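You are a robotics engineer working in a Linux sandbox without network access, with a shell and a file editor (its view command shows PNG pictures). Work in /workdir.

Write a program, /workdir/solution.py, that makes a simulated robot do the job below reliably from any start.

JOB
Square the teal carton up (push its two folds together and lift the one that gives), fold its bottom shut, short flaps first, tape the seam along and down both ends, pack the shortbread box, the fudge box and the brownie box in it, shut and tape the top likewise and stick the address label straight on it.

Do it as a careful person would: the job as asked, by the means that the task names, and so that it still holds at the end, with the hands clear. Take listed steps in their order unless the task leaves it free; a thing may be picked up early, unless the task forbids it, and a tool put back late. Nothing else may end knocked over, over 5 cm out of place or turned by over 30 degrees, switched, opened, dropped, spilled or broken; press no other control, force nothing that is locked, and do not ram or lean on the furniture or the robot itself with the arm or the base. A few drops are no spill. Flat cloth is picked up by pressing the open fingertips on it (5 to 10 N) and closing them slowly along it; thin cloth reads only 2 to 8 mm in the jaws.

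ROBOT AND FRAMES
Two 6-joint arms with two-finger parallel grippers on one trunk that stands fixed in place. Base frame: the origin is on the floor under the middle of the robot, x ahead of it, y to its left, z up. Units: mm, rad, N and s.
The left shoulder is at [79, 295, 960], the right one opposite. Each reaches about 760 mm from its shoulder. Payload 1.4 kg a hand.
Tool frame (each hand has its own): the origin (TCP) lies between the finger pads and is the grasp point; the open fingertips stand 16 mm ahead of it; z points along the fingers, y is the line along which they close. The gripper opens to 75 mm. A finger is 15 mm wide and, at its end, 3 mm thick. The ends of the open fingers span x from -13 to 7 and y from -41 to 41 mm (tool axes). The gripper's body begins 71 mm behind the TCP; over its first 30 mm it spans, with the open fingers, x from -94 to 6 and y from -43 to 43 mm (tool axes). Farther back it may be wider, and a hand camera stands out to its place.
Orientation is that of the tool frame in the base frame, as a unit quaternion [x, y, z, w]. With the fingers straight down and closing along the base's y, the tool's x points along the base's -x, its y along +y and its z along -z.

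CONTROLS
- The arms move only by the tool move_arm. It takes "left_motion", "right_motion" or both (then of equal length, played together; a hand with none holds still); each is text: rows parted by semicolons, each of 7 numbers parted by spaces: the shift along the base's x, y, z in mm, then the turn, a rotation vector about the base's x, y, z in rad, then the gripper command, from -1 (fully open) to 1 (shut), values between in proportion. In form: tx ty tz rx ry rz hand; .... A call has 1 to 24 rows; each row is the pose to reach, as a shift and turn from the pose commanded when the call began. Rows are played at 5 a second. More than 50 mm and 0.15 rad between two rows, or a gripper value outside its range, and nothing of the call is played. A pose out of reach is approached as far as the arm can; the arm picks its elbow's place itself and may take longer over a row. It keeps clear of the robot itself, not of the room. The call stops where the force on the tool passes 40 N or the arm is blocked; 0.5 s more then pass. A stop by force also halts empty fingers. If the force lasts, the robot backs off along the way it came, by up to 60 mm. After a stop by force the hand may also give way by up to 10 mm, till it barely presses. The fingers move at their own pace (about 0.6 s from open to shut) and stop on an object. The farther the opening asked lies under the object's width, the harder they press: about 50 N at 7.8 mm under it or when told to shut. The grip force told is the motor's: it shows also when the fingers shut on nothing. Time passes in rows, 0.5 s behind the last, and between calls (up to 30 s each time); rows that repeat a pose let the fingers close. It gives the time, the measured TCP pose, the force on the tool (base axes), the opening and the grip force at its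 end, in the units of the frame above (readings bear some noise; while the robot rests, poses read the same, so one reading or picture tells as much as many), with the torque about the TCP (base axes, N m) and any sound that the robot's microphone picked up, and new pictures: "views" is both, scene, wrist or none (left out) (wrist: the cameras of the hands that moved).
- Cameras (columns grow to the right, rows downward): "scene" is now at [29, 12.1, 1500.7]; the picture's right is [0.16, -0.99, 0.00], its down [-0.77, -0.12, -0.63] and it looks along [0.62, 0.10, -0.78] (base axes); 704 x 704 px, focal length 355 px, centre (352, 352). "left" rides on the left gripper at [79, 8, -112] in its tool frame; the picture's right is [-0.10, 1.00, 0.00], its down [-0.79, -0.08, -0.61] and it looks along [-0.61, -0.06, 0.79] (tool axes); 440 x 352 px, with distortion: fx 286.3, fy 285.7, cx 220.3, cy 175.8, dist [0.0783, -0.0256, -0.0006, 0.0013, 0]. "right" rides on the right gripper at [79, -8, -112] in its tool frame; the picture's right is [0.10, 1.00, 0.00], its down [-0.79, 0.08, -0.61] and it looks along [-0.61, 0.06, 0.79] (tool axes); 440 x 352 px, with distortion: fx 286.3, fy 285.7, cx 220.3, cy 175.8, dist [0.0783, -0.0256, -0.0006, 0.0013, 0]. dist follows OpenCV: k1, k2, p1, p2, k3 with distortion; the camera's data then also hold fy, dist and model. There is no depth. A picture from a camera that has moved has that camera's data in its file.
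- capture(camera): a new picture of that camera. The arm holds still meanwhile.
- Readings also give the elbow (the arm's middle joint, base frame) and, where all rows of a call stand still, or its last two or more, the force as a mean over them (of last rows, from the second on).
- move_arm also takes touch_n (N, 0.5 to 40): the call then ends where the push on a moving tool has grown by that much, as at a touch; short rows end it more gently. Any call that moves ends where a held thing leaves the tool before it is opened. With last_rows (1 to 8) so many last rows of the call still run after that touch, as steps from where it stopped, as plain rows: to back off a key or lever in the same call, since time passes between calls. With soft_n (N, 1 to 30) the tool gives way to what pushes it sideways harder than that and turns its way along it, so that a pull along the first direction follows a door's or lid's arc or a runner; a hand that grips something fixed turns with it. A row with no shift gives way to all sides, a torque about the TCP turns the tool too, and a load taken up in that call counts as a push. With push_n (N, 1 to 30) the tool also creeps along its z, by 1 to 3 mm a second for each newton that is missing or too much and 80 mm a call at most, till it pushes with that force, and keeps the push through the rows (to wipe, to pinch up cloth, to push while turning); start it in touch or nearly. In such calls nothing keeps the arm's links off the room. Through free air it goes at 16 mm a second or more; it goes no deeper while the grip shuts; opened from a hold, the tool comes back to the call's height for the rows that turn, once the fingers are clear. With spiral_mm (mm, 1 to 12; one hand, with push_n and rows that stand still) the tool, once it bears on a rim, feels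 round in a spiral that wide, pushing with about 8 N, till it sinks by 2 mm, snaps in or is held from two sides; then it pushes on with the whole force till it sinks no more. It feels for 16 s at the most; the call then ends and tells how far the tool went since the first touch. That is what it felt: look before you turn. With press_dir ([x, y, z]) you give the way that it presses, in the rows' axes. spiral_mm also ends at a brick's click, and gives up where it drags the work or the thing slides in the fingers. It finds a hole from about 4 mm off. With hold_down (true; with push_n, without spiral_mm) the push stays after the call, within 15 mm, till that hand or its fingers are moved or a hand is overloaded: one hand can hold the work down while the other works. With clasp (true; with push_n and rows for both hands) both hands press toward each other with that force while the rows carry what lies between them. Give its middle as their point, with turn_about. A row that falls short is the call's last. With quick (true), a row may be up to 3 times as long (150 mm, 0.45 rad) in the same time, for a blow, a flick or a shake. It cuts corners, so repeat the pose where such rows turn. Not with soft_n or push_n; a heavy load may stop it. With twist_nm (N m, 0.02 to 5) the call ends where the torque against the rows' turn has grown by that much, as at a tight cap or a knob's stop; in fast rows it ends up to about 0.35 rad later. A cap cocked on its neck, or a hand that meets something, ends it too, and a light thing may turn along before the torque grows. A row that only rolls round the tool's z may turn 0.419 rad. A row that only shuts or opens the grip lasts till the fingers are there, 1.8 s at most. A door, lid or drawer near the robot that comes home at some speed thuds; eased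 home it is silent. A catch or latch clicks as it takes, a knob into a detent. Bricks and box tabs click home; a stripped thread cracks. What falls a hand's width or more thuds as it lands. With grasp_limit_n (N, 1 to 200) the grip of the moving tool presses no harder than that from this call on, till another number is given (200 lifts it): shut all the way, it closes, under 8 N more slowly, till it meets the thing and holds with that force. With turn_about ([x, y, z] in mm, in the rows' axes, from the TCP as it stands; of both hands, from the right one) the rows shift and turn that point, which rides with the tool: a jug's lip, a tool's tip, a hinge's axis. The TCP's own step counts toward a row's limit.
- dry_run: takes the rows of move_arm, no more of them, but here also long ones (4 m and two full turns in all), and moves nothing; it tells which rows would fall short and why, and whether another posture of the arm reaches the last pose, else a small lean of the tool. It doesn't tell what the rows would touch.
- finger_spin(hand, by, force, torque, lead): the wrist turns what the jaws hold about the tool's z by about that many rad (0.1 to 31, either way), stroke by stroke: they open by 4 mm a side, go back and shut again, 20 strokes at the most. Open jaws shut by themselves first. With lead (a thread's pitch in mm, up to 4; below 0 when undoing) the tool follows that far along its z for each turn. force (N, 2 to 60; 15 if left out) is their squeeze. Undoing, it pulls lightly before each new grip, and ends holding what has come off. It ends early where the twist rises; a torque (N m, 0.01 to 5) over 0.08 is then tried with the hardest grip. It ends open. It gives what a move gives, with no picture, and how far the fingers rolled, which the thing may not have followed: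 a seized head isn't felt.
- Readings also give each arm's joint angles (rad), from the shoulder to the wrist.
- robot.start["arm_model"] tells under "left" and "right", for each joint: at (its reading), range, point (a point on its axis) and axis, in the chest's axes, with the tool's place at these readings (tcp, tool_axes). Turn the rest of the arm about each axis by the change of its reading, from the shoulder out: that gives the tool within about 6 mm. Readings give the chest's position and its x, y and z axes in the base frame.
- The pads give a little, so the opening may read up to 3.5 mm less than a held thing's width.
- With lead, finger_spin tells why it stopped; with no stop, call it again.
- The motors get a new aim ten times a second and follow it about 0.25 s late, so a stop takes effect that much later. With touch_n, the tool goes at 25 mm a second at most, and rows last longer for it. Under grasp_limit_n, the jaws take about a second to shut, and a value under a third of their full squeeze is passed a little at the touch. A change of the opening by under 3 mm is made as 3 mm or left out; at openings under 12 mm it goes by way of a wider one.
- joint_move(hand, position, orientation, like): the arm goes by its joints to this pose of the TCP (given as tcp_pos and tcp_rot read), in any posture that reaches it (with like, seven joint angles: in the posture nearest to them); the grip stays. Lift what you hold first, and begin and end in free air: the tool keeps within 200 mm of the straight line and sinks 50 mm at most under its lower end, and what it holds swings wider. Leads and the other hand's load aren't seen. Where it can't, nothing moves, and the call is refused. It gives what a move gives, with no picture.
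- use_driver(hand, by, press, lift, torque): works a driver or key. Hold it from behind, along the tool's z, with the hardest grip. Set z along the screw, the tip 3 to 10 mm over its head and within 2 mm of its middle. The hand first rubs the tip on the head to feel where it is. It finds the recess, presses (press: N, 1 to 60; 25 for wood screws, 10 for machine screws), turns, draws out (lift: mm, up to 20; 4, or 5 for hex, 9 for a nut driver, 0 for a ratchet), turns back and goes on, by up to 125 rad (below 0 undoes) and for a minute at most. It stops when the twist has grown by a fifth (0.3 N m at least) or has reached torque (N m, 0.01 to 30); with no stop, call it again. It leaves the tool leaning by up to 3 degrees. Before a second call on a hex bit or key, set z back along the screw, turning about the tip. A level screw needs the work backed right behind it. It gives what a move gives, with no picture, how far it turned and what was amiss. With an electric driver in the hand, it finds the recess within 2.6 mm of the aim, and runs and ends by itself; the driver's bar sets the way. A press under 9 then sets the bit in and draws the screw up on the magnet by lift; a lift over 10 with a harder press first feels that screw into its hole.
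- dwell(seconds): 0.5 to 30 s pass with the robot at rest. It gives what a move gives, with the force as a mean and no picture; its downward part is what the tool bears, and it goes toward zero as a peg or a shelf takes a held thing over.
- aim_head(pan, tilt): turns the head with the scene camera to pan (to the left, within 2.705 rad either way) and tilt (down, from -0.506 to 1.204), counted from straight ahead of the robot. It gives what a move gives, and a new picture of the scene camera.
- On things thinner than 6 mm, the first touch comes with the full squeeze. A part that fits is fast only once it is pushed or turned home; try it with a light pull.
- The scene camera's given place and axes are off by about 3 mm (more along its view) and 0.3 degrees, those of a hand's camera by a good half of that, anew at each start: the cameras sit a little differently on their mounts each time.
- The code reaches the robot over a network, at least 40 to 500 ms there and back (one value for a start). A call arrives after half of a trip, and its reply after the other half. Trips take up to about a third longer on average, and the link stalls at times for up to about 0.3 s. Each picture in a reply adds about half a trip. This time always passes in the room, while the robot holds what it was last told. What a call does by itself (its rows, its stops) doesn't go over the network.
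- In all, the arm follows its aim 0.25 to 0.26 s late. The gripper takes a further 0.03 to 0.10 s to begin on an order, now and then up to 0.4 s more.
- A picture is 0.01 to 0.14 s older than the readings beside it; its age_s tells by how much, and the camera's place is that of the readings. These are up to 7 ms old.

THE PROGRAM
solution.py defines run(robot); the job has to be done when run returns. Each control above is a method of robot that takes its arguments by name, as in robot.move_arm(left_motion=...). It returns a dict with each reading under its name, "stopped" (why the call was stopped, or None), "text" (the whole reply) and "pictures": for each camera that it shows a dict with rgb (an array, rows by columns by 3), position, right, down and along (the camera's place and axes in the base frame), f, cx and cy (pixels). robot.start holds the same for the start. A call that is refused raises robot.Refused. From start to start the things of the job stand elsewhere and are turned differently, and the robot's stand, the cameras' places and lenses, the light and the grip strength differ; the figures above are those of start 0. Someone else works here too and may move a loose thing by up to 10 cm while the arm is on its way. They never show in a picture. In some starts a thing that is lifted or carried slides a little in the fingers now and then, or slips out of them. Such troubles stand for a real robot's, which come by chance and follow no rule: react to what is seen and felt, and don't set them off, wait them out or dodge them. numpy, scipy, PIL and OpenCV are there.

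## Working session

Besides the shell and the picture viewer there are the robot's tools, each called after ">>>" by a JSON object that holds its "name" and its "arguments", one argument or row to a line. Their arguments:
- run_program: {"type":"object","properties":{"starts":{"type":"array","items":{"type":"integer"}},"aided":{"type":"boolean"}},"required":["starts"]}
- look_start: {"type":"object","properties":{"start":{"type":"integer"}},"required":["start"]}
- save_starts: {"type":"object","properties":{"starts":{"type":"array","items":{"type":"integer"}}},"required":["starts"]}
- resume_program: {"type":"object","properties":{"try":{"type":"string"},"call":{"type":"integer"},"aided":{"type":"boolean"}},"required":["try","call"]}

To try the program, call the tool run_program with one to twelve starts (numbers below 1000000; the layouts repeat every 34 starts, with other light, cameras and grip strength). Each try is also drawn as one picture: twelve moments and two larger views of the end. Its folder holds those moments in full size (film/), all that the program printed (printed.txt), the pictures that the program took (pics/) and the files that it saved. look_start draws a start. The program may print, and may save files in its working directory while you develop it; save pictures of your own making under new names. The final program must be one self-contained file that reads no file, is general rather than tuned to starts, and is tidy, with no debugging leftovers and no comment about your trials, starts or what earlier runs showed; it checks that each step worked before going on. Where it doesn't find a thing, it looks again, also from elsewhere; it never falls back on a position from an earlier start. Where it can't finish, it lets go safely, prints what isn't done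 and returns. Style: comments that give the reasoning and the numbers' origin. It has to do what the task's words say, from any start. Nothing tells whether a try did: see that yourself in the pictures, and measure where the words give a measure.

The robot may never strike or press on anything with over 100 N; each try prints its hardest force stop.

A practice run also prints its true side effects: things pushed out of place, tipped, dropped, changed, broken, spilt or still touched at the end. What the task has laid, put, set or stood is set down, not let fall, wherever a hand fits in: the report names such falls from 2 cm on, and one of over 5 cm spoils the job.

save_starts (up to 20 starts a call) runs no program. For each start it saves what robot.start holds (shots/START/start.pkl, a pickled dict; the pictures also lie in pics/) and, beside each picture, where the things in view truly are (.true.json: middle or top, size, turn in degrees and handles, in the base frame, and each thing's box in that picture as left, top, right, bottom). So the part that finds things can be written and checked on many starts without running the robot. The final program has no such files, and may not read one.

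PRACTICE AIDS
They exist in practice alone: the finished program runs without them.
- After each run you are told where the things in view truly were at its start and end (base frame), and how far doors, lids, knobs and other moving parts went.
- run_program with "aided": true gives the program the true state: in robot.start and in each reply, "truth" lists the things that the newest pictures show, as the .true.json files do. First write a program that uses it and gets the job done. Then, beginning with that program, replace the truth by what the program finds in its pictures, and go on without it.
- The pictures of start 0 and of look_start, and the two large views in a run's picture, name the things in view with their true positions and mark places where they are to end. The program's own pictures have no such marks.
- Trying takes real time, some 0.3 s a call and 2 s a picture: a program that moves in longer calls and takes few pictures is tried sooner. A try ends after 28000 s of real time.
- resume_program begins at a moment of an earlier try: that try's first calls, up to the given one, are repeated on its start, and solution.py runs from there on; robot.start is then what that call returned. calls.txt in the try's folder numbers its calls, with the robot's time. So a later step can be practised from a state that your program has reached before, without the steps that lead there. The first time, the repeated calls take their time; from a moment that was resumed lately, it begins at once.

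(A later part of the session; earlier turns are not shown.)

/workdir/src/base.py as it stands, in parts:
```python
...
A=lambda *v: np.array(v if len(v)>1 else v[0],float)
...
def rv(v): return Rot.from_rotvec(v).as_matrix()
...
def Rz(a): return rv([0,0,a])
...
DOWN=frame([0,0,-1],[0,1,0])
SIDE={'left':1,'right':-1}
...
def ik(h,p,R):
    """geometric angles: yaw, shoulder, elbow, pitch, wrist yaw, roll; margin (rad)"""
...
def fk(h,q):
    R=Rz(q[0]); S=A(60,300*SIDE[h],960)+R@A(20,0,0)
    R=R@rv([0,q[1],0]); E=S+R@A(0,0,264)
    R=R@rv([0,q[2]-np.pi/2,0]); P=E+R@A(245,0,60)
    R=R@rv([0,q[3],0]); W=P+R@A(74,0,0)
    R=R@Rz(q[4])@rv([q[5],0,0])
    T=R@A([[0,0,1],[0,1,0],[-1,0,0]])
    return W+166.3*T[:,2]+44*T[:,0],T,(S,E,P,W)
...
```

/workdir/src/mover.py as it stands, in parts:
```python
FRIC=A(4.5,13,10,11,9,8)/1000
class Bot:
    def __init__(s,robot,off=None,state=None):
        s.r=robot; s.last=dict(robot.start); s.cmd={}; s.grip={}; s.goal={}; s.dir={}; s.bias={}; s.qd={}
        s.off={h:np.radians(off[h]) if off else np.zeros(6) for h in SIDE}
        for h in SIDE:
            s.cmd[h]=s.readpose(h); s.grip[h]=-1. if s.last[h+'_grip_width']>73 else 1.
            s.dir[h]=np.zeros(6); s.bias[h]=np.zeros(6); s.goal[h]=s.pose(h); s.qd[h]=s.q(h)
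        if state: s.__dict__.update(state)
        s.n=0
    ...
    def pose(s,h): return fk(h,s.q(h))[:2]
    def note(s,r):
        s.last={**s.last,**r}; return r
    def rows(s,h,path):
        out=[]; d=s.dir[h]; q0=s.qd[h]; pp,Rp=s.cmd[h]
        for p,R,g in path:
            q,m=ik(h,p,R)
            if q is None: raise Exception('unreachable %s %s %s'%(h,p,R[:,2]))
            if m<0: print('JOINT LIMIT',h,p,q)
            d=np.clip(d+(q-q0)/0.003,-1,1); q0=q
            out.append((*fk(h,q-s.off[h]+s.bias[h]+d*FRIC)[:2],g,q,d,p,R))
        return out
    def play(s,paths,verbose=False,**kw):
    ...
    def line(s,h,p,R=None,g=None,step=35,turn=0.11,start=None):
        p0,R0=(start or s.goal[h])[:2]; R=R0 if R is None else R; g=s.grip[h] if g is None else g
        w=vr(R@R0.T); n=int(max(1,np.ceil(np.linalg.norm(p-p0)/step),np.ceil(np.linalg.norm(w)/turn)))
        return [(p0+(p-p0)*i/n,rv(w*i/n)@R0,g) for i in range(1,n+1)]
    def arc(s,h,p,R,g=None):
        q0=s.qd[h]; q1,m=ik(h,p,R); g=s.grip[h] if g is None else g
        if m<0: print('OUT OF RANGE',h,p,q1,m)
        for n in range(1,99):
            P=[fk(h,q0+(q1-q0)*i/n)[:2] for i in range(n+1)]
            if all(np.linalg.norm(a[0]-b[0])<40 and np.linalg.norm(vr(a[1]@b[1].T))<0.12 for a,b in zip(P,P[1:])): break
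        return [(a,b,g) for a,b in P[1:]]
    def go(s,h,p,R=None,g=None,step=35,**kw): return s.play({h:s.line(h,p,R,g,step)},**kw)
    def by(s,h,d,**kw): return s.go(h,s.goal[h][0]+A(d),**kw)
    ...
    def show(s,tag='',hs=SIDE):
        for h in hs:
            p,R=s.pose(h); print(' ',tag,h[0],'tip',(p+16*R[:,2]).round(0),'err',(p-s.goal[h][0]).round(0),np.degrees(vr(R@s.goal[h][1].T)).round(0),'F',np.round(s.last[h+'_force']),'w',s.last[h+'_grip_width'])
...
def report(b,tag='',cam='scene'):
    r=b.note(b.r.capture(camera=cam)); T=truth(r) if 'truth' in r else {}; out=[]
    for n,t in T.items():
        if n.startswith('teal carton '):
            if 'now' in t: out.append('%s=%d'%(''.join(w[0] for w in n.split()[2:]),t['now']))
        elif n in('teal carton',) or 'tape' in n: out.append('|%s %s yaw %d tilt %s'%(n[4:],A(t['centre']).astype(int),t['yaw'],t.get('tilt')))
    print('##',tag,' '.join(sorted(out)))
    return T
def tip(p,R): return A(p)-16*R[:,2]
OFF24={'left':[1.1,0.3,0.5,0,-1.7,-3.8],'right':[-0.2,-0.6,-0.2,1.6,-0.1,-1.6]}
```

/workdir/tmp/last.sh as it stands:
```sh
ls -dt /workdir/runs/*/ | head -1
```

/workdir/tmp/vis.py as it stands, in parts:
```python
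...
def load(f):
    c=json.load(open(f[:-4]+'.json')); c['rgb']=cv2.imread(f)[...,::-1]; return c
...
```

```bash
cd /workdir; python3 - <<'E'
s=open('src/mover.py').read()
s=s.replace("""        for p,R,g in path:
            q,m=ik(h,p,R)""","""        for p,R,g,*F in path:
            q,m=ik(h,p,R)""")
s=s.replace("out.append((*fk(h,q-s.off[h]+s.bias[h]+d*FRIC)[:2],g,q,d,p,R))","push=jac(h,q,p+16*R[:,2])[:3].T@F[0]/KP if F else 0\n            out.append((*fk(h,q-s.off[h]+s.bias[h]+d*FRIC+push)[:2],g,q,d,p,R))")
s=s.replace("class Bot:","""KP=A(80,80,80,10,10,10)
def jac(h,q,at):
    R=Rz(q[0]); _,T,(S,E,P,W)=fk(h,q); R4=R@rv([0,q[1]+q[2]-np.pi/2+q[3],0])
    ax=np.array([Z,R[:,1],R[:,1],R[:,1],R4[:,2],T[:,2]]); pt=np.array([A(60,300*SIDE[h],960),S,E,P,W,W])
    return np.vstack([np.cross(ax,(at-pt)/1000).T,ax.T])
class Bot:""")
open('src/mover.py','w').write(s)
E
cat > src/e3.py <<'E'
def run(robot):
    b=Bot(robot,OFF24)
    C=A(475,-55,740)
    Rl=rv([-0.75,0,0])@DOWN; R0=rv([0.15,0,0])@rv([0,-0.3,0])@DOWN; Rr=rv([0.9,0,0])@DOWN
    Lf=C+A(0,105,0); Rf=C+A(0,-255,0)
    b.play({'left':b.arc('left',tip(Lf+A(0,100,60),Rl),Rl,g=1),'right':b.arc('right',tip(Rf+A(0,-15,70),R0),R0,g=1)})
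    b.go('right',tip(Rf+A(0,-15,3),R0),step=15); b.go('right',tip(Rf+A(0,80,3),R0),step=10); b.by('right',(0,-8,80))
    T=report(b); C=A(T['teal carton']['centre'])*A(1,1,0)+A(0,0,740); a=Rz(np.radians(T['teal carton']['yaw']))@X
    Lf=C-105*a; Rf=C+255*a
    b.play({'left':b.line('left',tip(Lf-10*a+15*Z,Rl),step=15),'right':b.line('right',tip(Rf+12*a+40*Z,Rr),Rr)})
    b.play({'left':[(tip(Lf-10*a+2*Z,Rl),Rl,1,A(0,0,-f)) for f in (0,0,2,4)],'right':b.line('right',tip(Rf+12*a+2*Z,Rr),step=10)+[(tip(Rf+12*a+2*Z,Rr),Rr,1,A(0,0,-f)) for f in (2,4)]}); b.show('table')
    zt={h:(b.pose(h)[0]+16*b.pose(h)[1][:,2])[2]-740 for h in SIDE}
    b.play({'left':[(tip(Lf-d*a+zt['left']*Z,Rl),Rl,1,A(0,0,-3)) for d in (7,4,2)]})
    for dz in (4,7,1,10):
        b.go('right',tip(Rf+12*a+(zt['right']+dz)*Z,Rr),step=4); b.go('right',tip(Rf+2*a+(zt['right']+dz)*Z,Rr),step=4); b.show(dz)
        f0=0
        for f in (6,12,18,24):
            b.play({'left':[(tip(Lf-2*a+zt['left']*Z,Rl),Rl,1,x*0.7*a-(3+x/3)*Z) for x in np.linspace(f0,f,5)[1:]],'right':[(tip(Rf+2*a+(zt['right']+dz)*Z,Rr),Rr,1,-x*a) for x in np.linspace(f0,f,5)[1:]]}); f0=f
            b.show(f); T=report(b)
            q=b.q('right'); tau=jac('right',q,b.pose('right')[0]).T@np.r_[b.last['right_force'],b.last['right_ft_torque']]
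            print('     tau',tau,'dq',ik('right',*b.cmd['right'])[0]+b.off['right']-q)
            if T['teal carton left wall']['now']>8: return
        b.play({'left':[(tip(Lf-2*a+zt['left']*Z,Rl),Rl,1,x*0.7*a-(3+x/3)*Z) for x in np.linspace(f0,0,8)[1:]],'right':[(tip(Rf+2*a+(zt['right']+dz)*Z,Rr),Rr,1,-x*a) for x in np.linspace(f0,0,8)[1:]]})
E
cat src/base.py src/mover.py src/e3.py > solution.py
```

```text
(no output)
```

>>> {"name": "run_program", "arguments": {
  "starts": [24],
  "aided": true
}}

```text
start 24: the program ran to its end; ended at 56 s after 52 calls; force stops 0; side effects: none; picture: runs/011_start24/film.png
truly, at the start (base frame, mm): teal carton middle [475.0, -55.0, 742.0], turned -90.0 degrees; shortbread box middle [335.0, 226.0, 759.0], turned 105.0 degrees; teal carton inside top [430.0, -55.0, 818.0], turned -90.0 degrees; fudge box middle [483.0, 241.0, 756.0], turned 157.0 degrees; brownie box middle [641.0, -105.0, 758.0], turned -86.0 degrees; address label middle [593.0, 195.0, 815.0], turned -90.0 degrees; teal carton back bottom flap middle [386.0, -205.0, 751.0], turned to 0.0 degrees (shut 90.0, open 0.0); teal carton front bottom flap middle [386.0, -55.0, 742.0], turned to 0.0 degrees (shut 90.0, open 0.0); teal carton left bottom flap middle [390.0, -25.0, 748.0], turned to 0.0 degrees (shut 90.0, open 0.0); teal carton back wall middle [475.0, -205.0, 751.0], turned to 178.0 degrees (shut 90.0, open 0.0); swirl lollipop middle [448.0, 408.0, 779.0], turned -90.0 degrees; peppermint stick middle [401.0, 408.0, 772.0], turned 0.0 degrees; teal carton left wall middle [475.0, -25.0, 748.0], turned to 2.0 degrees (shut 90.0, open 0.0); teal carton back top flap middle [564.0, -205.0, 751.0], turned to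 0.0 degrees (shut 90.0, open 0.0); green-dotted tree biscuit middle [555.0, 386.0, 783.0], turned 0.0 degrees; label feeder middle [631.0, 195.0, 777.0], turned -90.0 degrees
truly, at the end (base frame, mm): teal carton middle [463.0, 52.0, 742.0], turned -98.0 degrees; shortbread box middle [334.0, 229.0, 759.0], turned 105.0 degrees; teal carton inside top [419.0, 59.0, 818.0], turned -98.0 degrees; fudge box middle [483.0, 241.0, 756.0], turned 157.0 degrees; brownie box middle [641.0, -105.0, 758.0], turned -86.0 degrees; address label middle [544.0, 169.0, 746.0], turned -7.0 degrees; teal carton left wall middle [467.0, 82.0, 748.0], turned to 2.0 degrees (shut 90.0, open 0.0); teal carton left bottom flap middle [383.0, 95.0, 748.0], turned to 0.0 degrees (shut 90.0, open 0.0); teal carton right top flap middle [520.0, -138.0, 745.0], turned to 0.4 degrees (shut 90.0, open 0.0); teal carton left top flap middle [551.0, 70.0, 748.0], turned to 0.4 degrees (shut 90.0, open 0.0); teal carton right wall middle [436.0, -126.0, 744.0], turned to 2.0 degrees (shut 90.0, open 0.0); teal carton front bottom flap middle [375.0, 65.0, 742.0], turned to 0.1 degrees (shut 90.0, open 0.0); teal carton back top flap middle [529.0, -109.0, 751.0], turned to 0.0 degrees (shut 90.0, open 0.0); teal carton front top flap middle [551.0, 39.0, 742.0], turned to -0.0 degrees (shut 90.0, open 0.0); teal carton back wall middle [441.0, -96.0, 751.0], turned to 178.0 degrees (shut 90.0, open 0.0); label feeder middle [632.0, 197.0, 777.0], turned -91.0 degrees
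truly, parts that move: teal carton back bottom flap turns from 90 (shut) to 0 (open) degrees: 0 at the start, 0 to 0 on the way, 0 at the end; teal carton front bottom flap turns from 90 (shut) to 0 (open) degrees: 0 at the start, 0 to 0.1 on the way, 0.1 at the end; teal carton left bottom flap turns from 90 (shut) to 0 (open) degrees: 0 at the start, 0 to 0 on the way, 0 at the end; teal carton back wall turns from 90 (shut) to 0 (open) degrees: 178 at the start, 178 to 178 on the way, 178 at the end; teal carton left wall turns from 90 (shut) to 0 (open) degrees: 2 at the start, 2 to 2 on the way, 2 at the end; teal carton back top flap turns from 90 (shut) to 0 (open) degrees: 0 at the start, 0 to 0 on the way, 0 at the end; teal carton left top flap turns from 90 (shut) to 0 (open) degrees: 0 at the start, 0 to 0.5 on the way, 0.4 at the end; teal carton front top flap turns from 90 (shut) to 0 (open) degrees: 0 at the start, -0.1 to 0 on the way, -0 at the end
 | carton [463  53 742] yaw -98 tilt 0 |tape gun [ 504 -428  769] yaw 5 tilt 0
     tau [ 0.39  0.18  0.29  0.09 -0.1  -0.11] dq [ 0.   -0.    0.    0.    0.02  0.01]
  18 l tip [462. 100. 765.] err [-13. -32.  -9.] [-2.  1. -3.] F [-2.  1.  1.] w 0.0
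  18 r tip [ 465. -169.  779.] err [-10.  61.  30.] [12.  4.  1.] F [ 4. -3. -1.] w 0.0
##  bbf=0 btf=0 bw=178 fbf=0 ftf=0 lbf=0 ltf=0 lw=2 | carton [463  53 742] yaw -98 tilt 0
     tau [-1.64 -0.38 -1.08 -0.74 -0.31 -0.15] dq [ 0.01 -0.   -0.01  0.01  0.01  0.  ]
  24 l tip [458.  87. 767.] err [-17. -44.  -8.] [-4.  1. -4.] F [1. 1. 2.] w 0.0
  24 r tip [ 460. -150.  791.] err [-15.  80.  41.] [16.  6.  1.] F [-3.  0.  2.] w 0.0
##  bbf=0 btf=0 bw=178 fbf=0 ftf=0 lbf=0 ltf=0 lw=2 | carton [463  53 742] yaw -98 tilt 0
     tau [ 0.59 -0.36  0.42  0.46  0.06  0.03] dq [ 0.    0.   -0.01  0.02  0.01 -0.  ]
  10 l tip [468. 132. 758.] err [ -8.   0. -16.] [ 1.  1. -0.] F [-0. -0. -3.] w 0.0
  10 r tip [ 475. -231.  751.] err [-1.  1. -3.] [0. 0. 0.] F [ 6. -3. -3.] w 0.0
  6 l tip [467. 126. 759.] err [ -9.  -6. -15.] [ 1.  1. -1.] F [ 4.  1. -1.] w 0.0
  6 r tip [ 473. -209.  762.] err [-3. 22.  6.] [4. 1. 1.] F [ 5. -3. -3.] w 0.0
##  bbf=0 btf=0 bw=178 fbf=0 ftf=0 lbf=0 ltf=0 lw=2 | carton [463  52 742] yaw -98 tilt 0 |tape gun [ 504 -428  769] yaw 5 tilt 0
     tau [-1.43  0.17 -1.17 -1.23 -0.56 -0.27] dq [ 0.   -0.02  0.01 -0.    0.01  0.01]
  12 l tip [466. 113. 764.] err [-10. -19. -11.] [-1.  0. -2.] F [ 4.  1. -0.] w 0.0
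  12 r tip [ 468. -187.  771.] err [-8. 44. 14.] [8. 3. 1.] F [ 5. -2. -3.] w 0.0
##  bbf=0 btf=0 bw=178 fbf=0 ftf=0 lbf=0 ltf=0 lw=2 | carton [463  52 742] yaw -98 tilt 0 |tape gun [ 504 -428  769] yaw 5 tilt 0
     tau [-1.17  0.08 -1.21 -1.14 -0.39 -0.22] dq [ 0.   -0.01 -0.    0.02  0.01 -0.  ]
  18 l tip [463. 101. 767.] err [-13. -31.  -8.] [-2.  1. -3.] F [-4.  0.  2.] w 0.0
  18 r tip [ 463. -168.  784.] err [-12.  62.  26.] [12.  5.  1.] F [ 7. -5. -3.] w 0.0
##  bbf=0 btf=0 bw=178 fbf=0 ftf=0 lbf=0 ltf=0 lw=2 | carton [463  52 742] yaw -98 tilt 0
     tau [-2.65 -0.23 -1.67 -1.32 -0.57 -0.26] dq [ 0.   -0.01 -0.01  0.02  0.01 -0.  ]
  24 l tip [459.  87. 767.] err [-16. -45.  -8.] [-4.  1. -4.] F [0. 1. 2.] w 0.0
  24 r tip [ 458. -151.  798.] err [-17.  79.  40.] [16.  7.  1.] F [-1.  0. -0.] w 0.0
##  bbf=0 btf=0 bw=178 fbf=0 ftf=0 lbf=0 ltf=0 lw=2 | carton [463  52 742] yaw -98 tilt 0
     tau [ 0.23  0.3   0.36  0.08 -0.19 -0.09] dq [ 0.01 -0.01 -0.01  0.01  0.01 -0.  ]
```

```bash
cd /workdir; d=$(tmp/last.sh); sed -E 's/[a-z]{3}=-?[01] //g; s/\|tape gun.*//' $d/printed.txt | cut -c1-200 | head -48
```

```text
##  bw=178 lw=2 | carton [476  25 742] yaw -90 tilt 0
  table l tip [478. 144. 774.] err [ 1.  5. 32.] [-1. -0.  1.] F [-12.   5.  18.] w 0.0
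  table r tip [ 478. -244.  745.] err [ 2. -2.  3.] [ 0. -1.  0.] F [-3. -0.  8.] w 0.0
  4 l tip [475. 133. 770.] err [-1.  0. -4.] [ 1. -1. -0.] F [2. 0. 1.] w 0.0
  4 r tip [ 476. -231.  748.] err [-0.  1. -1.] [ 1.  0. -0.] F [11. -5. -5.] w 0.0
  6 l tip [473. 125. 768.] err [-3. -7. -7.] [ 1. -1. -1.] F [-3.  1.  2.] w 0.0
  6 r tip [ 470. -220.  750.] err [-6. 12.  1.] [2. 2. 0.] F [ 5. -5. -4.] w 0.0
##  bw=178 lw=2 | carton [474  35 742] yaw -91 tilt 0 
     tau [-2.26  0.35 -1.24 -1.4  -0.78 -0.37] dq [ 0.02 -0.01 -0.    0.    0.05  0.01]
  12 l tip [468. 112. 768.] err [ -7. -19.  -6.] [-1. -0. -2.] F [0. 0. 3.] w 0.0
  12 r tip [ 460. -215.  755.] err [-15.  17.   6.] [3. 4. 0.] F [-11.  -4.   1.] w 0.0
##  bw=178 lw=2 | carton [472  38 744] yaw -93 tilt 1 
     tau [-0.85  1.74  3.03  1.77 -1.13 -0.15] dq [ 0.04 -0.01 -0.01 -0.02  0.11  0.03]
  18 l tip [463. 100. 767.] err [-13. -32.  -8.] [-2.  0. -3.] F [4. 0. 1.] w 0.0
  18 r tip [ 455. -178.  771.] err [-20.  53.  20.] [9. 7. 1.] F [ 1. -2. -4.] w 0.0
##  bw=178 lw=2 | carton [463  52 758] yaw -98 tilt 9 
     tau [-0.91  1.18  0.13 -0.5  -0.67 -0.19] dq [ 0.01 -0.01 -0.01 -0.01  0.07  0.01]
  24 l tip [458.  88. 766.] err [-17. -43.  -9.] [-4.  1. -4.] F [0. 1. 2.] w 0.0
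  24 r tip [ 460. -153.  795.] err [-15.  77.  42.] [16.  7.  1.] F [-2. -1.  0.] w 0.0
##  bw=178 lw=2 | carton [464  53 766] yaw -98 tilt 13
     tau [-0.28  0.12  0.46  0.29 -0.15 -0.03] dq [ 0.01 -0.    0.01 -0.01  0.02  0.01]
  7 l tip [470. 132. 759.] err [ -6.   0. -15.] [ 2.  1. -0.] F [ 2. -0. -2.] w 0.0
  7 r tip [ 474. -232.  747.] err [-2. -0. -4.] [ 0.  1. -0.] F [ 7. -4. -5.] w 0.0
  6 l tip [468. 127. 760.] err [ -7.  -6. -15.] [ 1.  1. -1.] F [ 0.  0. -1.] w 0.0
  6 r tip [ 472. -211.  757.] err [-3. 21.  4.] [4. 1. 0.] F [ 4. -3. -2.] w 0.0
##  bw=178 lw=2 | carton [464  51 742] yaw -97 tilt 0 
     tau [-1.67 -0.18 -1.12 -0.98 -0.47 -0.22] dq [ 0.   -0.02  0.01  0.01  0.01  0.01]
  12 l tip [465. 113. 762.] err [-11. -19. -12.] [-0.  1. -2.] F [1. 0. 0.] w 0.0
  12 r tip [ 467. -186.  771.] err [-8. 45. 17.] [8. 3. 1.] F [ 7. -3. -3.] w 0.0
##  bw=178 lw=2 | carton [463  52 742] yaw -98 tilt 0 
     tau [-2.02 -0.26 -1.69 -1.35 -0.48 -0.18] dq [-0.   -0.01  0.    0.01  0.01  0.  ]
  18 l tip [461.  99. 767.] err [-14. -32.  -8.] [-2.  1. -3.] F [-4.  1.  1.] w 0.0
  18 r tip [ 463. -168.  784.] err [-12.  62.  29.] [12.  5.  1.] F [ 2. -2. -2.] w 0.0
##  bw=178 lw=2 | carton [463  52 742] yaw -98 tilt 0
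     tau [-0.75  0.44 -0.24 -0.48 -0.4  -0.18] dq [ 0.   -0.01  0.01 -0.    0.01  0.  ]
  24 l tip [458.  89. 767.] err [-17. -43.  -8.] [-4.  1. -4.] F [1. 2. 1.] w 0.0
  24 r tip [ 460. -149.  796.] err [-15.  81.  40.] [16.  6.  1.] F [ 8. -2. -3.] w 0.0
##  bw=178 lw=2 | carton [463  52 742] yaw -98 tilt 0
     tau [-1.97 -0.17 -1.68 -1.28 -0.32 -0.17] dq [ 0.   -0.01  0.01  0.01  0.01  0.  ]
  1 l tip [469. 133. 758.] err [ -7.   0. -16.] [ 2.  1. -0.] F [ 1. -0. -2.] w 0.0
  1 r tip [ 477. -234.  747.] err [ 1. -2.  1.] [ 0.  0. -1.] F [ 6. -3. -2.] w 0.0
  6 l tip [467. 126. 759.] err [ -8.  -6. -15.] [ 1.  1. -1.] F [ 1.  0. -2.] w 0.0
  6 r tip [ 474. -210.  756.] err [-2. 22. 10.] [4. 1. 0.] F [ 4. -2. -2.] w 0.0
##  bw=178 lw=2 | carton [463  52 742] yaw -98 tilt 0 
     tau [-0.94 -0.23 -1.12 -0.92 -0.24 -0.16] dq [ 0.   -0.01  0.    0.01  0.01  0.  ]
  12 l tip [465. 112. 762.] err [-10. -20. -13.] [-0.  1. -2.] F [ 1.  1. -0.] w 0.0
  12 r tip [ 469. -189.  768.] err [-7. 42. 20.] [8. 2. 1.] F [-1.  0. -0.] w 0.0
##  bw=178 lw=2 | carton [463  53 742] yaw -98 tilt 0 
```

```bash
cd /workdir; cat >> src/base.py <<'E'
def hand_points(w):
    P=[]
    edge=A([[16,-8],[8,-14],[0,-20],[-11,-30],[-22,-40],[-32,-51],[-42,-62],[-48,-78],[-54,-94]])
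    for z,x0 in edge:
        t=3+(16-z)*19/66
        for x in np.linspace(x0,6,2+int((6-x0)/18)):
            for s in (-1,1): P+=[(x,s*w/2,z),(x,s*(w/2+t),z)]
    for z in (-58,-82):
        for x in np.linspace(-96,6,7):
            for y in np.linspace(-43,43,6):
                if x in(-96,6) or abs(y)==43: P.append((x,y,z))
    for z in range(-100,-201,-20):
        for a in np.arange(8)*np.pi/4: P.append((-44+30*np.cos(a),30*np.sin(a),z))
    P+=[(x,0,-116) for x in (0,20,40,60)]
    P+=[(85+a,b,-118+c) for b in(-18,18) for a,c in((16,0),(-16,0),(0,16),(0,-16))]
    return A(P)
def box_dist(P,box):
    c,R,s=box; d=abs((P-c)@R)-s/2
    return np.linalg.norm(np.maximum(d,0),axis=-1)+np.minimum(d.max(-1),0)
def clearance(p,R,w,boxes,skip_tip=False):
    H=hand_points(w)
    if skip_tip: H=H[H[:,2]<-15]
    P=p+H@R.T
    return {n:round(float(box_dist(P,bx).min())) for n,bx in boxes.items()}
TABLE={'table':(A(500,0,640),np.eye(3),A(3000,3000,200))}
E
cat >> src/mover.py <<'E'
def boxes_of(T):
    B=dict(TABLE)
    for n,t in T.items():
        if 'size' in t and 'centre' in t and not n.startswith('teal'):
            R=Rz(np.radians(t['yaw'])); c=A(t['centre'])
            if n=='red tape gun':
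                B['roll']=(c+R@A(23,6,0),R,A(105,105,58)); B['handle']=(c+R@A(-94,-17,0),R,A(120,22,32)); B['nose']=(c+R@A(125,-10,0),R,A(60,45,58))
            else: B[n]=(c,R,A(t['size']))
    return B
def warn(tag,p,R,w,B,lim=12):
    c={n:v for n,v in clearance(p,R,w,B,True).items() if v<lim}
    if c: print('CLOSE',tag,c)
E
cat > tmp/alltruth.py <<'E'
import json
def alltruth(i):
    d={}
    for c in ('scene','left','right'):
        for t in json.load(open(f'/workdir/shots/{i}/pics/000_{c}.true.json'))['things']: d[t['name']]=t
    return d
E
cat > tmp/t.py <<'E'
exec(open('src/base.py').read());exec(open('src/mover.py').read());exec(open('tmp/alltruth.py').read())
T=alltruth(24); T['red tape gun']=alltruth(19)['red tape gun']; B=boxes_of(T)
for dy in (0,20,40):
  C=A(475,-55+dy,740); a=-Y; Lf=C-105*a; Rf=C+255*a
  for dx in (0,-35):
    for ln in (0.6,0.75,0.9):
        Rl=rv([-ln,0,0])@DOWN; Rr=rv([ln,0,0])@DOWN
        cl=clearance(tip(Lf+A(dx,10,2),Rl),Rl,0,B,True); cr=clearance(tip(Rf+A(dx,-10,5),Rr),Rr,0,B,True)
        print(dy,dx,ln,{k:v for k,v in cl.items() if v<20},{k:v for k,v in cr.items() if v<20},ik('left',tip(Lf,Rl),Rl)[1].round(2),ik('right',tip(Rf,Rr),Rr)[1].round(2))
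E
python3 tmp/t.py
```

```text
0 0 0.6 {'label feeder': 1} {'roll': -16} 0.94 0.5
0 0 0.75 {'address label': 14, 'label feeder': 1} {'roll': -28, 'handle': 19} 0.82 0.38
0 0 0.9 {'table': 14, 'address label': 9, 'label feeder': 1} {'table': 17, 'roll': -26, 'handle': 14} 0.67 0.21
0 -35 0.6 {} {'roll': -16} 0.94 0.5
0 -35 0.75 {} {'roll': -28, 'handle': 19} 0.82 0.38
0 -35 0.9 {'table': 14} {'table': 17, 'roll': -27, 'handle': 14} 0.67 0.21
20 0 0.6 {'address label': 12, 'label feeder': 1} {'roll': -12} 0.93 0.55
20 0 0.75 {'address label': 8, 'label feeder': 1} {'roll': -17} 0.81 0.45
20 0 0.9 {'table': 14, 'fudge box': 19, 'address label': 1, 'label feeder': 1} {'table': 17, 'roll': -26} 0.66 0.31
20 -35 0.6 {'address label': 17} {'roll': -11} 0.93 0.55
20 -35 0.75 {} {'roll': -15} 0.81 0.45
20 -35 0.9 {'table': 14, 'fudge box': 18} {'table': 17, 'roll': -26} 0.66 0.31
40 0 0.6 {'address label': 5, 'label feeder': 1} {'roll': 4} 0.92 0.6
40 0 0.75 {'fudge box': 14, 'address label': 7, 'label feeder': 1} {'roll': -11} 0.8 0.52
40 0 0.9 {'table': 14, 'fudge box': 3, 'address label': 1, 'label feeder': 1} {'table': 17, 'roll': -19} 0.65 0.4
40 -35 0.6 {'address label': 13} {'roll': 4} 0.92 0.6
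40 -35 0.75 {'fudge box': 13, 'address label': 14} {'roll': -11} 0.8 0.52
40 -35 0.9 {'table': 14, 'fudge box': 3, 'address label': 13} {'table': 17, 'roll': -17} 0.65 0.4
```

```bash
cd /workdir; cat > src/e3.py <<'E'
def run(robot):
    b=Bot(robot,OFF24)
    C=A(475,-55,740)
    Rl=rv([-0.7,0,0])@DOWN; R0=rv([0,-0.3,0])@DOWN; Rr=rv([0.85,0,0])@DOWN
    b.play({'left':b.arc('left',tip(C+A(-35,120,120),Rl),Rl,g=1),'right':b.arc('right',tip(A(515,-330,840),R0),R0,g=1)})
    b.go('right',tip(A(515,-330,765),R0),step=15); b.go('right',tip(A(515,-440,765),R0),step=10); b.by('right',(0,20,0)); b.by('right',(0,0,90))
    T=report(b); C=A(T['teal carton']['centre'])*A(1,1,0)+A(0,0,740); a=Rz(np.radians(T['teal carton']['yaw']))@X
    Lf=C-105*a-30*X; Rf=C+255*a-30*X; B=boxes_of(T)
    warn('l',tip(Lf-10*a,Rl),Rl,0,B); warn('r',tip(Rf+12*a,Rr),Rr,0,B)
    b.play({'left':b.line('left',tip(Lf-10*a+15*Z,Rl),step=15),'right':b.line('right',tip(Rf+12*a+40*Z,Rr),Rr)})
    b.play({'left':[(tip(Lf-10*a+2*Z,Rl),Rl,1,A(0,0,-f)) for f in (0,0,2,4)],'right':b.line('right',tip(Rf+12*a+2*Z,Rr),step=10)+[(tip(Rf+12*a+2*Z,Rr),Rr,1,A(0,0,-f)) for f in (2,4)]}); b.show('table')
    zt={h:(b.pose(h)[0]+16*b.pose(h)[1][:,2])[2]-740 for h in SIDE}
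    b.play({'left':[(tip(Lf-d*a+zt['left']*Z,Rl),Rl,1,A(0,0,-3)) for d in (7,4,2)]})
    for dz in (4,7,1):
        b.go('right',tip(Rf+12*a+(zt['right']+dz)*Z,Rr),step=4); b.go('right',tip(Rf+2*a+(zt['right']+dz)*Z,Rr),step=4); b.show(dz)
        f0=0
        def push(fs): b.play({'left':[(tip(Lf-2*a+zt['left']*Z,Rl),Rl,1,x*0.7*a-(3+x/3)*Z) for x in fs],'right':[(tip(Rf+2*a+(zt['right']+dz)*Z,Rr),Rr,1,-x*a) for x in fs]})
        for f in (8,16,24):
            push(np.linspace(f0,f,6)[1:]); f0=f
            b.show(f); T=report(b)
            if T['teal carton left wall']['now']>8: return
        b.note(robot.capture(camera='right'));b.note(robot.capture(camera='left'))
        push(np.linspace(f0,0,8)[1:])
E
cat src/base.py src/mover.py src/e3.py > solution.py; cat > tmp/out.sh <<'E'
d=$(/workdir/tmp/last.sh); sed -E 's/\b[a-z]{3}=-?[01] //g' $d/printed.txt | cut -c1-${2:-200} | head -${1:-60}
E
chmod +x tmp/out.sh
```

```text
(no output)
```

>>> {"name": "run_program", "arguments": {
  "starts": [24],
  "aided": true
}}

```text
start 24: the program ran to its end; ended at 45 s after 42 calls; force stops 0; side effects: none; picture: runs/012_start24/film.png
truly, at the start (base frame, mm): teal carton middle [475.0, -55.0, 742.0], turned -90.0 degrees; shortbread box middle [335.0, 226.0, 759.0], turned 105.0 degrees; teal carton inside top [430.0, -55.0, 818.0], turned -90.0 degrees; fudge box middle [483.0, 241.0, 756.0], turned 157.0 degrees; brownie box middle [641.0, -105.0, 758.0], turned -86.0 degrees; address label middle [593.0, 195.0, 815.0], turned -90.0 degrees; teal carton back bottom flap middle [386.0, -205.0, 751.0], turned to 0.0 degrees (shut 90.0, open 0.0); teal carton front bottom flap middle [386.0, -55.0, 742.0], turned to 0.0 degrees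 (shut 90.0, open 0.0); teal carton left bottom flap middle [390.0, -25.0, 748.0], turned to 0.0 degrees (shut 90.0, open 0.0); teal carton back wall middle [475.0, -205.0, 751.0], turned to 178.0 degrees (shut 90.0, open 0.0); swirl lollipop middle [448.0, 408.0, 779.0], turned -90.0 degrees; peppermint stick middle [401.0, 408.0, 772.0], turned 0.0 degrees; teal carton left wall middle [475.0, -25.0, 748.0], turned to 2.0 degrees (shut 90.0, open 0.0); teal carton back top flap middle [564.0, -205.0, 751.0], turned to 0.0 degrees (shut 90.0, open 0.0); green-dotted tree biscuit middle [555.0, 386.0, 783.0], turned 0.0 degrees; label feeder middle [631.0, 195.0, 777.0], turned -90.0 degrees
truly, at the end (base frame, mm): teal carton middle [477.0, -45.0, 742.0], turned -90.0 degrees; shortbread box middle [335.0, 226.0, 759.0], turned 105.0 degrees; teal carton inside top [432.0, -46.0, 818.0], turned -90.0 degrees; fudge box middle [483.0, 241.0, 756.0], turned 157.0 degrees; brownie box middle [641.0, -105.0, 758.0], turned -86.0 degrees; address label middle [593.0, 195.0, 815.0], turned -90.0 degrees; teal carton left wall middle [477.0, -15.0, 748.0], turned to 2.0 degrees (shut 90.0, open 0.0); teal carton right wall middle [477.0, -226.0, 744.0], turned to 2.0 degrees (shut 90.0, open 0.0); teal carton right bottom flap middle [392.0, -226.0, 744.0], turned to -0.0 degrees (shut 90.0, open 0.0); teal carton left bottom flap middle [392.0, -16.0, 748.0], turned to 0.0 degrees (shut 90.0, open 0.0); teal carton back wall middle [477.0, -195.0, 751.0], turned to 178.0 degrees (shut 90.0, open 0.0); teal carton back bottom flap middle [388.0, -196.0, 751.0], turned to 0.0 degrees (shut 90.0, open 0.0); teal carton front bottom flap middle [388.0, -46.0, 742.0],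 turned to 0.0 degrees (shut 90.0, open 0.0); teal carton left top flap middle [562.0, -15.0, 748.0], turned to 0.0 degrees (shut 90.0, open 0.0); teal carton front top flap middle [566.0, -45.0, 742.0], turned to 0.0 degrees (shut 90.0, open 0.0); teal carton back top flap middle [566.0, -195.0, 751.0], turned to 0.0 degrees (shut 90.0, open 0.0)
truly, parts that move: teal carton back bottom flap turns from 90 (shut) to 0 (open) degrees: 0 at the start, 0 to 0 on the way, 0 at the end; teal carton front bottom flap turns from 90 (shut) to 0 (open) degrees: 0 at the start, 0 to 0 on the way, 0 at the end; teal carton left bottom flap turns from 90 (shut) to 0 (open) degrees: 0 at the start, 0 to 0 on the way, 0 at the end; teal carton back wall turns from 90 (shut) to 0 (open) degrees: 178 at the start, 175.8 to 178 on the way, 178 at the end; teal carton left wall turns from 90 (shut) to 0 (open) degrees: 2 at the start, 2 to 4.2 on the way, 2 at the end; teal carton back top flap turns from 90 (shut) to 0 (open) degrees: 0 at the start, 0 to 0 on the way, 0 at the end; teal carton left top flap turns from 90 (shut) to 0 (open) degrees: 0 at the start, 0 to 0 on the way, 0 at the end; teal carton front top flap turns from 90 (shut) to 0 (open) degrees: 0 at the start, 0 to 0 on the way, 0 at the end
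lt 0
  16 l tip [445.  55. 738.] err [0. 3. 1.] [0. 0. 0.] F [-2. 14. 11.] w 0.0
  16 r tip [ 444. -298.  755.] err [-1. 14.  6.] [ 2.  1. -0.] F [-6. -7.  1.] w 0.0
##  bbf=0 btf=0 bw=178 fbf=0 ftf=0 lbf=0 ltf=0 lw=2 | carton [475 -45 744] yaw -90 tilt 1 |tape gun [ 510 -491  769] yaw 1 tilt 0
  24 l tip [446.  54. 738.] err [1. 2. 0.] [0. 0. 0.] F [-0. 19. 14.] w 0.0
  24 r tip [ 443. -295.  757.] err [-1. 17.  8.] [3. 1. 0.] F [  3. -20.  -1.] w 0.0
##  bbf=0 btf=0 bw=178 fbf=0 ftf=0 lbf=0 ltf=0 lw=2 | carton [475 -45 744] yaw -90 tilt 1 |tape gun [ 510 -491  769] yaw 1 tilt 0
  7 l tip [448.  59. 738.] err [ 3.  7. -0.] [1. 0. 1.] F [-2.  4.  6.] w 0.0
  7 r tip [ 443. -312.  748.] err [-2. -0. -4.] [0. 1. 0.] F [ 7. -4. -4.] w 0.0
  8 l tip [448.  58. 738.] err [3. 5. 0.] [1. 0. 1.] F [-5.  9.  9.] w 0.0
  8 r tip [ 441. -301.  753.] err [-4. 11.  1.] [ 2.  1. -0.] F [-1. -6. -1.] w 0.0
##  bbf=0 btf=0 bw=178 fbf=0 ftf=0 lbf=0 ltf=0 lw=2 rbf=0 rw=2 | carton [476 -45 742] yaw -90 tilt 0
  16 l tip [448.  56. 738.] err [3. 4. 1.] [1. 0. 1.] F [-3. 14. 11.] w 0.0
  16 r tip [ 443. -299.  756.] err [-2. 13.  4.] [ 2.  1. -0.] F [  9. -18.  -4.] w 0.0
##  bbf=0 btf=0 bw=177 fbf=0 ftf=0 lbf=0 ltf=0 lw=2 rbf=0 rw=2 | carton [476 -45 742] yaw -90 tilt 0
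  24 l tip [448.  54. 738.] err [ 2.  2. -0.] [1. 0. 1.] F [-3. 20. 13.] w 0.0
  24 r tip [ 443. -296.  760.] err [-2. 15.  8.] [ 3.  1. -0.] F [  6. -25.  -4.] w 0.0
##  bbf=0 btf=0 bw=175 fbf=0 ftf=0 lbf=0 ltf=0 lw=4 rbf=0 rw=4 | carton [476 -45 742] yaw -90 tilt 0
  1 l tip [451.  59. 738.] err [5. 6. 0.] [ 1. -0.  1.] F [-1.  2.  6.] w 0.0
  1 r tip [ 447. -316.  747.] err [ 1. -4.  1.] [-0. -0. -1.] F [ 6. -6. -1.] w 0.0
  8 l tip [449.  57. 738.] err [ 4.  5. -0.] [ 1. -0.  1.] F [1. 9. 8.] w 0.0
  8 r tip [ 444. -301.  749.] err [-1. 11.  3.] [ 2.  1. -0.] F [ 5. -8. -3.] w 0.0
##  bbf=0 btf=0 bw=178 fbf=0 ftf=0 lbf=0 ltf=0 lw=2 rbf=0 rw=2 | carton [476 -45 743] yaw -90 tilt 0
  16 l tip [449.  56. 737.] err [ 4.  4. -0.] [ 1. -0.  1.] F [-3. 14. 11.] w 0.0
  16 r tip [ 444. -298.  749.] err [-1. 13.  3.] [ 2.  1. -0.] F [ -1. -12.  -1.] w 0.0
##  bbf=0 btf=0 bw=178 fbf=0 ftf=0 lbf=0 ltf=0 lw=2 rbf=0 rw=2 | carton [476 -45 743] yaw -90 tilt 0
  24 l tip [449.  54. 738.] err [4. 2. 0.] [ 1. -0.  1.] F [ 1. 17. 12.] w 0.0
  24 r tip [ 442. -296.  752.] err [-2. 16.  6.] [3. 1. 0.] F [  5. -23.  -3.] w 0.0
##  bbf=0 btf=0 bw=178 fbf=0 ftf=0 lbf=0 ltf=0 lw=2 rbf=0 rw=2 | carton [476 -45 743] yaw -90 tilt 1
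```

```bash
cd /workdir; tmp/out.sh 22
```

```text
##  bw=178 lw=2 | carton [475 -55 742] yaw -90 tilt 0 |tape gun [ 510 -491  769] yaw 1 tilt 0
CLOSE r {'roll': 4}
  table l tip [442.  61. 738.] err [-3.  1. -4.] [1. 0. 0.] F [-0.  0.  6.] w 0.0
  table r tip [ 445. -324.  745.] err [ 0. -2.  3.] [ 0. -0. -0.] F [-3.  2.  7.] w 0.0
  4 l tip [441.  60. 738.] err [-4.  8. -0.] [1. 1. 0.] F [-5.  4.  6.] w 0.0
  4 r tip [ 445. -314.  747.] err [ 0. -2. -1.] [ 0.  0. -0.] F [ 6. -5. -4.] w 0.0
  8 l tip [442.  58. 738.] err [-3.  6.  0.] [1. 1. 1.] F [-4. 10.  9.] w 0.0
  8 r tip [ 444. -299.  750.] err [-1. 12.  1.] [ 2.  1. -0.] F [ 5. -8. -3.] w 0.0
##  bw=178 lw=2 | carton [476 -44 742] yaw -90 tilt 0 |tape gun [ 510 -491  769] yaw 1 tilt 0
  16 l tip [445.  55. 738.] err [0. 3. 1.] [0. 0. 0.] F [-2. 14. 11.] w 0.0
  16 r tip [ 444. -298.  755.] err [-1. 14.  6.] [ 2.  1. -0.] F [-6. -7.  1.] w 0.0
##  bw=178 lw=2 | carton [475 -45 744] yaw -90 tilt 1 |tape gun [ 510 -491  769] yaw 1 tilt 0
  24 l tip [446.  54. 738.] err [1. 2. 0.] [0. 0. 0.] F [-0. 19. 14.] w 0.0
  24 r tip [ 443. -295.  757.] err [-1. 17.  8.] [3. 1. 0.] F [  3. -20.  -1.] w 0.0
##  bw=178 lw=2 | carton [475 -45 744] yaw -90 tilt 1 |tape gun [ 510 -491  769] yaw 1 tilt 0
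  7 l tip [448.  59. 738.] err [ 3.  7. -0.] [1. 0. 1.] F [-2.  4.  6.] w 0.0
  7 r tip [ 443. -312.  748.] err [-2. -0. -4.] [0. 1. 0.] F [ 7. -4. -4.] w 0.0
  8 l tip [448.  58. 738.] err [3. 5. 0.] [1. 0. 1.] F [-5.  9.  9.] w 0.0
  8 r tip [ 441. -301.  753.] err [-4. 11.  1.] [ 2.  1. -0.] F [-1. -6. -1.] w 0.0
##  bw=178 lw=2 rw=2 | carton [476 -45 742] yaw -90 tilt 0
  16 l tip [448.  56. 738.] err [3. 4. 1.] [1. 0. 1.] F [-3. 14. 11.] w 0.0
  16 r tip [ 443. -299.  756.] err [-2. 13.  4.] [ 2.  1. -0.] F [  9. -18.  -4.] w 0.0
```

```bash
cd /workdir; sed -i 's/for dz in (4,7,1):/for dz in (7,):/; s/for f in (8,16,24):/for f in (8,16,24,28,31,34,37):/; s/>8: return/>30: break/' src/e3.py; cat >> src/e3.py <<'E'
        report(b); b.by('right',(0,-30,0)); report(b)
E
cat src/base.py src/mover.py src/e3.py > solution.py
```

```text
(no output)
```

>>> {"name": "run_program", "arguments": {
  "starts": [24],
  "aided": true
}}

```text
start 24: the program ran to its end; ended at 33 s after 31 calls; force stops 1, the hardest at 62 N; side effects: oc carton right top is still touched; picture: runs/013_start24/film.png
truly, at the start (base frame, mm): teal carton middle [475.0, -55.0, 742.0], turned -90.0 degrees; shortbread box middle [335.0, 226.0, 759.0], turned 105.0 degrees; teal carton inside top [430.0, -55.0, 818.0], turned -90.0 degrees; fudge box middle [483.0, 241.0, 756.0], turned 157.0 degrees; brownie box middle [641.0, -105.0, 758.0], turned -86.0 degrees; address label middle [593.0, 195.0, 815.0], turned -90.0 degrees; teal carton back bottom flap middle [386.0, -205.0, 751.0], turned to 0.0 degrees (shut 90.0, open 0.0); teal carton front bottom flap middle [386.0, -55.0, 742.0], turned to 0.0 degrees (shut 90.0, open 0.0); teal carton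 left bottom flap middle [390.0, -25.0, 748.0], turned to 0.0 degrees (shut 90.0, open 0.0); teal carton back wall middle [475.0, -205.0, 751.0], turned to 178.0 degrees (shut 90.0, open 0.0); swirl lollipop middle [448.0, 408.0, 779.0], turned -90.0 degrees; peppermint stick middle [401.0, 408.0, 772.0], turned 0.0 degrees; teal carton left wall middle [475.0, -25.0, 748.0], turned to 2.0 degrees (shut 90.0, open 0.0); teal carton back top flap middle [564.0, -205.0, 751.0], turned to 0.0 degrees (shut 90.0, open 0.0); green-dotted tree biscuit middle [555.0, 386.0, 783.0], turned 0.0 degrees; label feeder middle [631.0, 195.0, 777.0], turned -90.0 degrees
truly, at the end (base frame, mm): teal carton middle [426.0, -98.0, 742.0], turned -97.0 degrees; shortbread box middle [335.0, 226.0, 759.0], turned 105.0 degrees; teal carton inside top [382.0, -93.0, 818.0], turned -97.0 degrees; fudge box middle [483.0, 241.0, 756.0], turned 157.0 degrees; brownie box middle [641.0, -105.0, 758.0], turned -86.0 degrees; address label middle [593.0, 195.0, 815.0], turned -90.0 degrees; teal carton right top flap middle [490.0, -284.0, 760.0], turned to 1.2 degrees (shut 90.0, open 0.0); teal carton right wall middle [406.0, -275.0, 759.0], turned to 13.6 degrees (shut 90.0, open 0.0); teal carton back top flap middle [498.0, -253.0, 781.0], turned to -0.4 degrees (shut 90.0, open 0.0); teal carton back wall middle [410.0, -243.0, 781.0], turned to 166.4 degrees (shut 90.0, open 0.0); teal carton left wall middle [430.0, -65.0, 763.0], turned to 13.6 degrees (shut 90.0, open 0.0); teal carton left bottom flap middle [346.0, -56.0, 763.0], turned to -0.3 degrees (shut 90.0, open 0.0); teal carton left top flap middle [514.0, -75.0, 763.0], turned to 0.1 degrees (shut 90.0, open 0.0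); teal carton right bottom flap middle [322.0, -265.0, 760.0], turned to 0.5 degrees (shut 90.0, open 0.0); teal carton front bottom flap middle [338.0, -88.0, 743.0], turned to 1.2 degrees (shut 90.0, open 0.0); teal carton back bottom flap middle [321.0, -232.0, 781.0], turned to 0.1 degrees (shut 90.0, open 0.0)
truly, parts that move: teal carton back bottom flap turns from 90 (shut) to 0 (open) degrees: 0 at the start, 0 to 0.1 on the way, 0.1 at the end; teal carton front bottom flap turns from 90 (shut) to 0 (open) degrees: 0 at the start, 0 to 1.2 on the way, 1.2 at the end; teal carton left bottom flap turns from 90 (shut) to 0 (open) degrees: 0 at the start, -0.3 to 0.1 on the way, -0.3 at the end; teal carton back wall turns from 90 (shut) to 0 (open) degrees: 178 at the start, 157.5 to 178 on the way, 166.4 at the end; teal carton left wall turns from 90 (shut) to 0 (open) degrees: 2 at the start, 2 to 22.4 on the way, 13.6 at the end; teal carton back top flap turns from 90 (shut) to 0 (open) degrees: 0 at the start, -0.4 to 0.1 on the way, -0.4 at the end; teal carton left top flap turns from 90 (shut) to 0 (open) degrees: 0 at the start, 0 to 0.1 on the way, 0.1 at the end; teal carton front top flap turns from 90 (shut) to 0 (open) degrees: 0 at the start, 0 to 0.3 on the way, 0.3 at the end
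1.] err [-3. 11. -0.] [ 2.  1. -0.] F [  7. -10.  -4.] w 0.0
##  bbf=0 btf=0 bw=178 fbf=0 ftf=0 lbf=0 ltf=0 lw=2 | carton [476 -45 743] yaw -91 tilt 0 |tape gun [ 510 -492  769] yaw 1 tilt 0
  16 l tip [446.  56. 738.] err [1. 3. 0.] [1. 0. 0.] F [-2. 14. 12.] w 0.0
  16 r tip [ 443. -298.  755.] err [-2. 13.  3.] [ 2.  1. -0.] F [-7. -8.  0.] w 0.0
##  bbf=0 btf=0 bw=178 fbf=0 ftf=0 lbf=0 ltf=0 lw=2 | carton [476 -45 744] yaw -90 tilt 1 |tape gun [ 510 -492  769] yaw 1 tilt 0
  24 l tip [447.  55. 738.] err [ 2.  3. -0.] [1. 0. 0.] F [-2. 18. 12.] w 0.0
  24 r tip [ 441. -295.  758.] err [-3. 16.  6.] [ 3.  2. -0.] F [ -4. -20.  -1.] w 0.0
##  bbf=0 btf=0 bw=178 fbf=0 ftf=0 lbf=0 ltf=0 lw=2 | carton [475 -45 745] yaw -91 tilt 2 |tape gun [ 510 -492  769] yaw 1 tilt 0
  28 l tip [447.  55. 738.] err [ 2.  3. -0.] [ 1. -0.  0.] F [-1. 21. 15.] w 0.0
  28 r tip [ 440. -294.  758.] err [-4. 18.  6.] [ 3.  2. -0.] F [  0. -24.  -1.] w 0.0
##  bbf=0 btf=0 bw=178 fbf=0 ftf=0 lbf=0 ltf=0 lw=2 | carton [475 -45 744] yaw -91 tilt 1 |tape gun [ 510 -492  769] yaw 1 tilt 0
  31 l tip [447.  55. 738.] err [ 2.  3. -0.] [1. 0. 0.] F [ 0. 23. 15.] w 0.0
  31 r tip [ 438. -291.  761.] err [-7. 20.  8.] [ 4.  3. -0.] F [  3. -28.  -2.] w 0.0
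##  bbf=0 btf=0 bw=178 fbf=0 ftf=0 lbf=0 ltf=0 lw=2 | carton [475 -43 745] yaw -91 tilt 2 |tape gun [ 510 -492  769] yaw 1 tilt 0
STOP stopped in row 5 (left hand): the force on the tool passed its limit at 62 N (the readings are from after the stop); the commanded pose is now the measured one []
TEXT stops so far: 1, the hardest at 62 N
  34 l tip [444.  37. 739.] err [0. 0. 0.] [0. 0. 0.] F [ 2.  0. -0.] w 0.0
  34 r tip [ 439. -252.  786.] err [0. 0. 0.] [0. 0. 0.] F [ 3. -2. -0.] w 0.0
##  bbf=0 btf=0 bw=157 fbf=0 ftf=0 lbf=0 ltf=0 lw=22 rbf=0 | carton [466 -67 754] yaw -94 tilt 7
TEXT stops so far: 1, the hardest at 62 N
  37 l tip [422.  -7. 739.] err [-22. -58.  -0.] [-7. -2. -7.] F [-3.  3.  4.] w 0.0
  37 r tip [ 432. -190.  825.] err [-12. 118.  67.] [26. 15. -5.] F [ 4. -2. -0.] w 0.0
##  bbf=0 btf=0 bw=164 fbf=0 ftf=0 lbf=0 ltf=0 lw=15 rbf=0 | carton [ 430 -103  787] yaw -99 tilt 25
TEXT the right forearm leant on something, up to 4 N
TEXT stops so far: 1, the hardest at 62 N
##  bbf=0 btf=0 bw=164 fbf=0 lbf=0 ltf=0 lw=15 rbf=0 rtf=0 rw=15 | carton [ 429 -109  762] yaw -98 tilt 8
TEXT stops so far: 1, the hardest at 62 N
##  bbf=0 btf=0 bw=166 fbf=1 lbf=0 ltf=0 lw=13 rbf=0 rtf=1 rw=13 | carton [426 -98 742] yaw -96 tilt 0
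```

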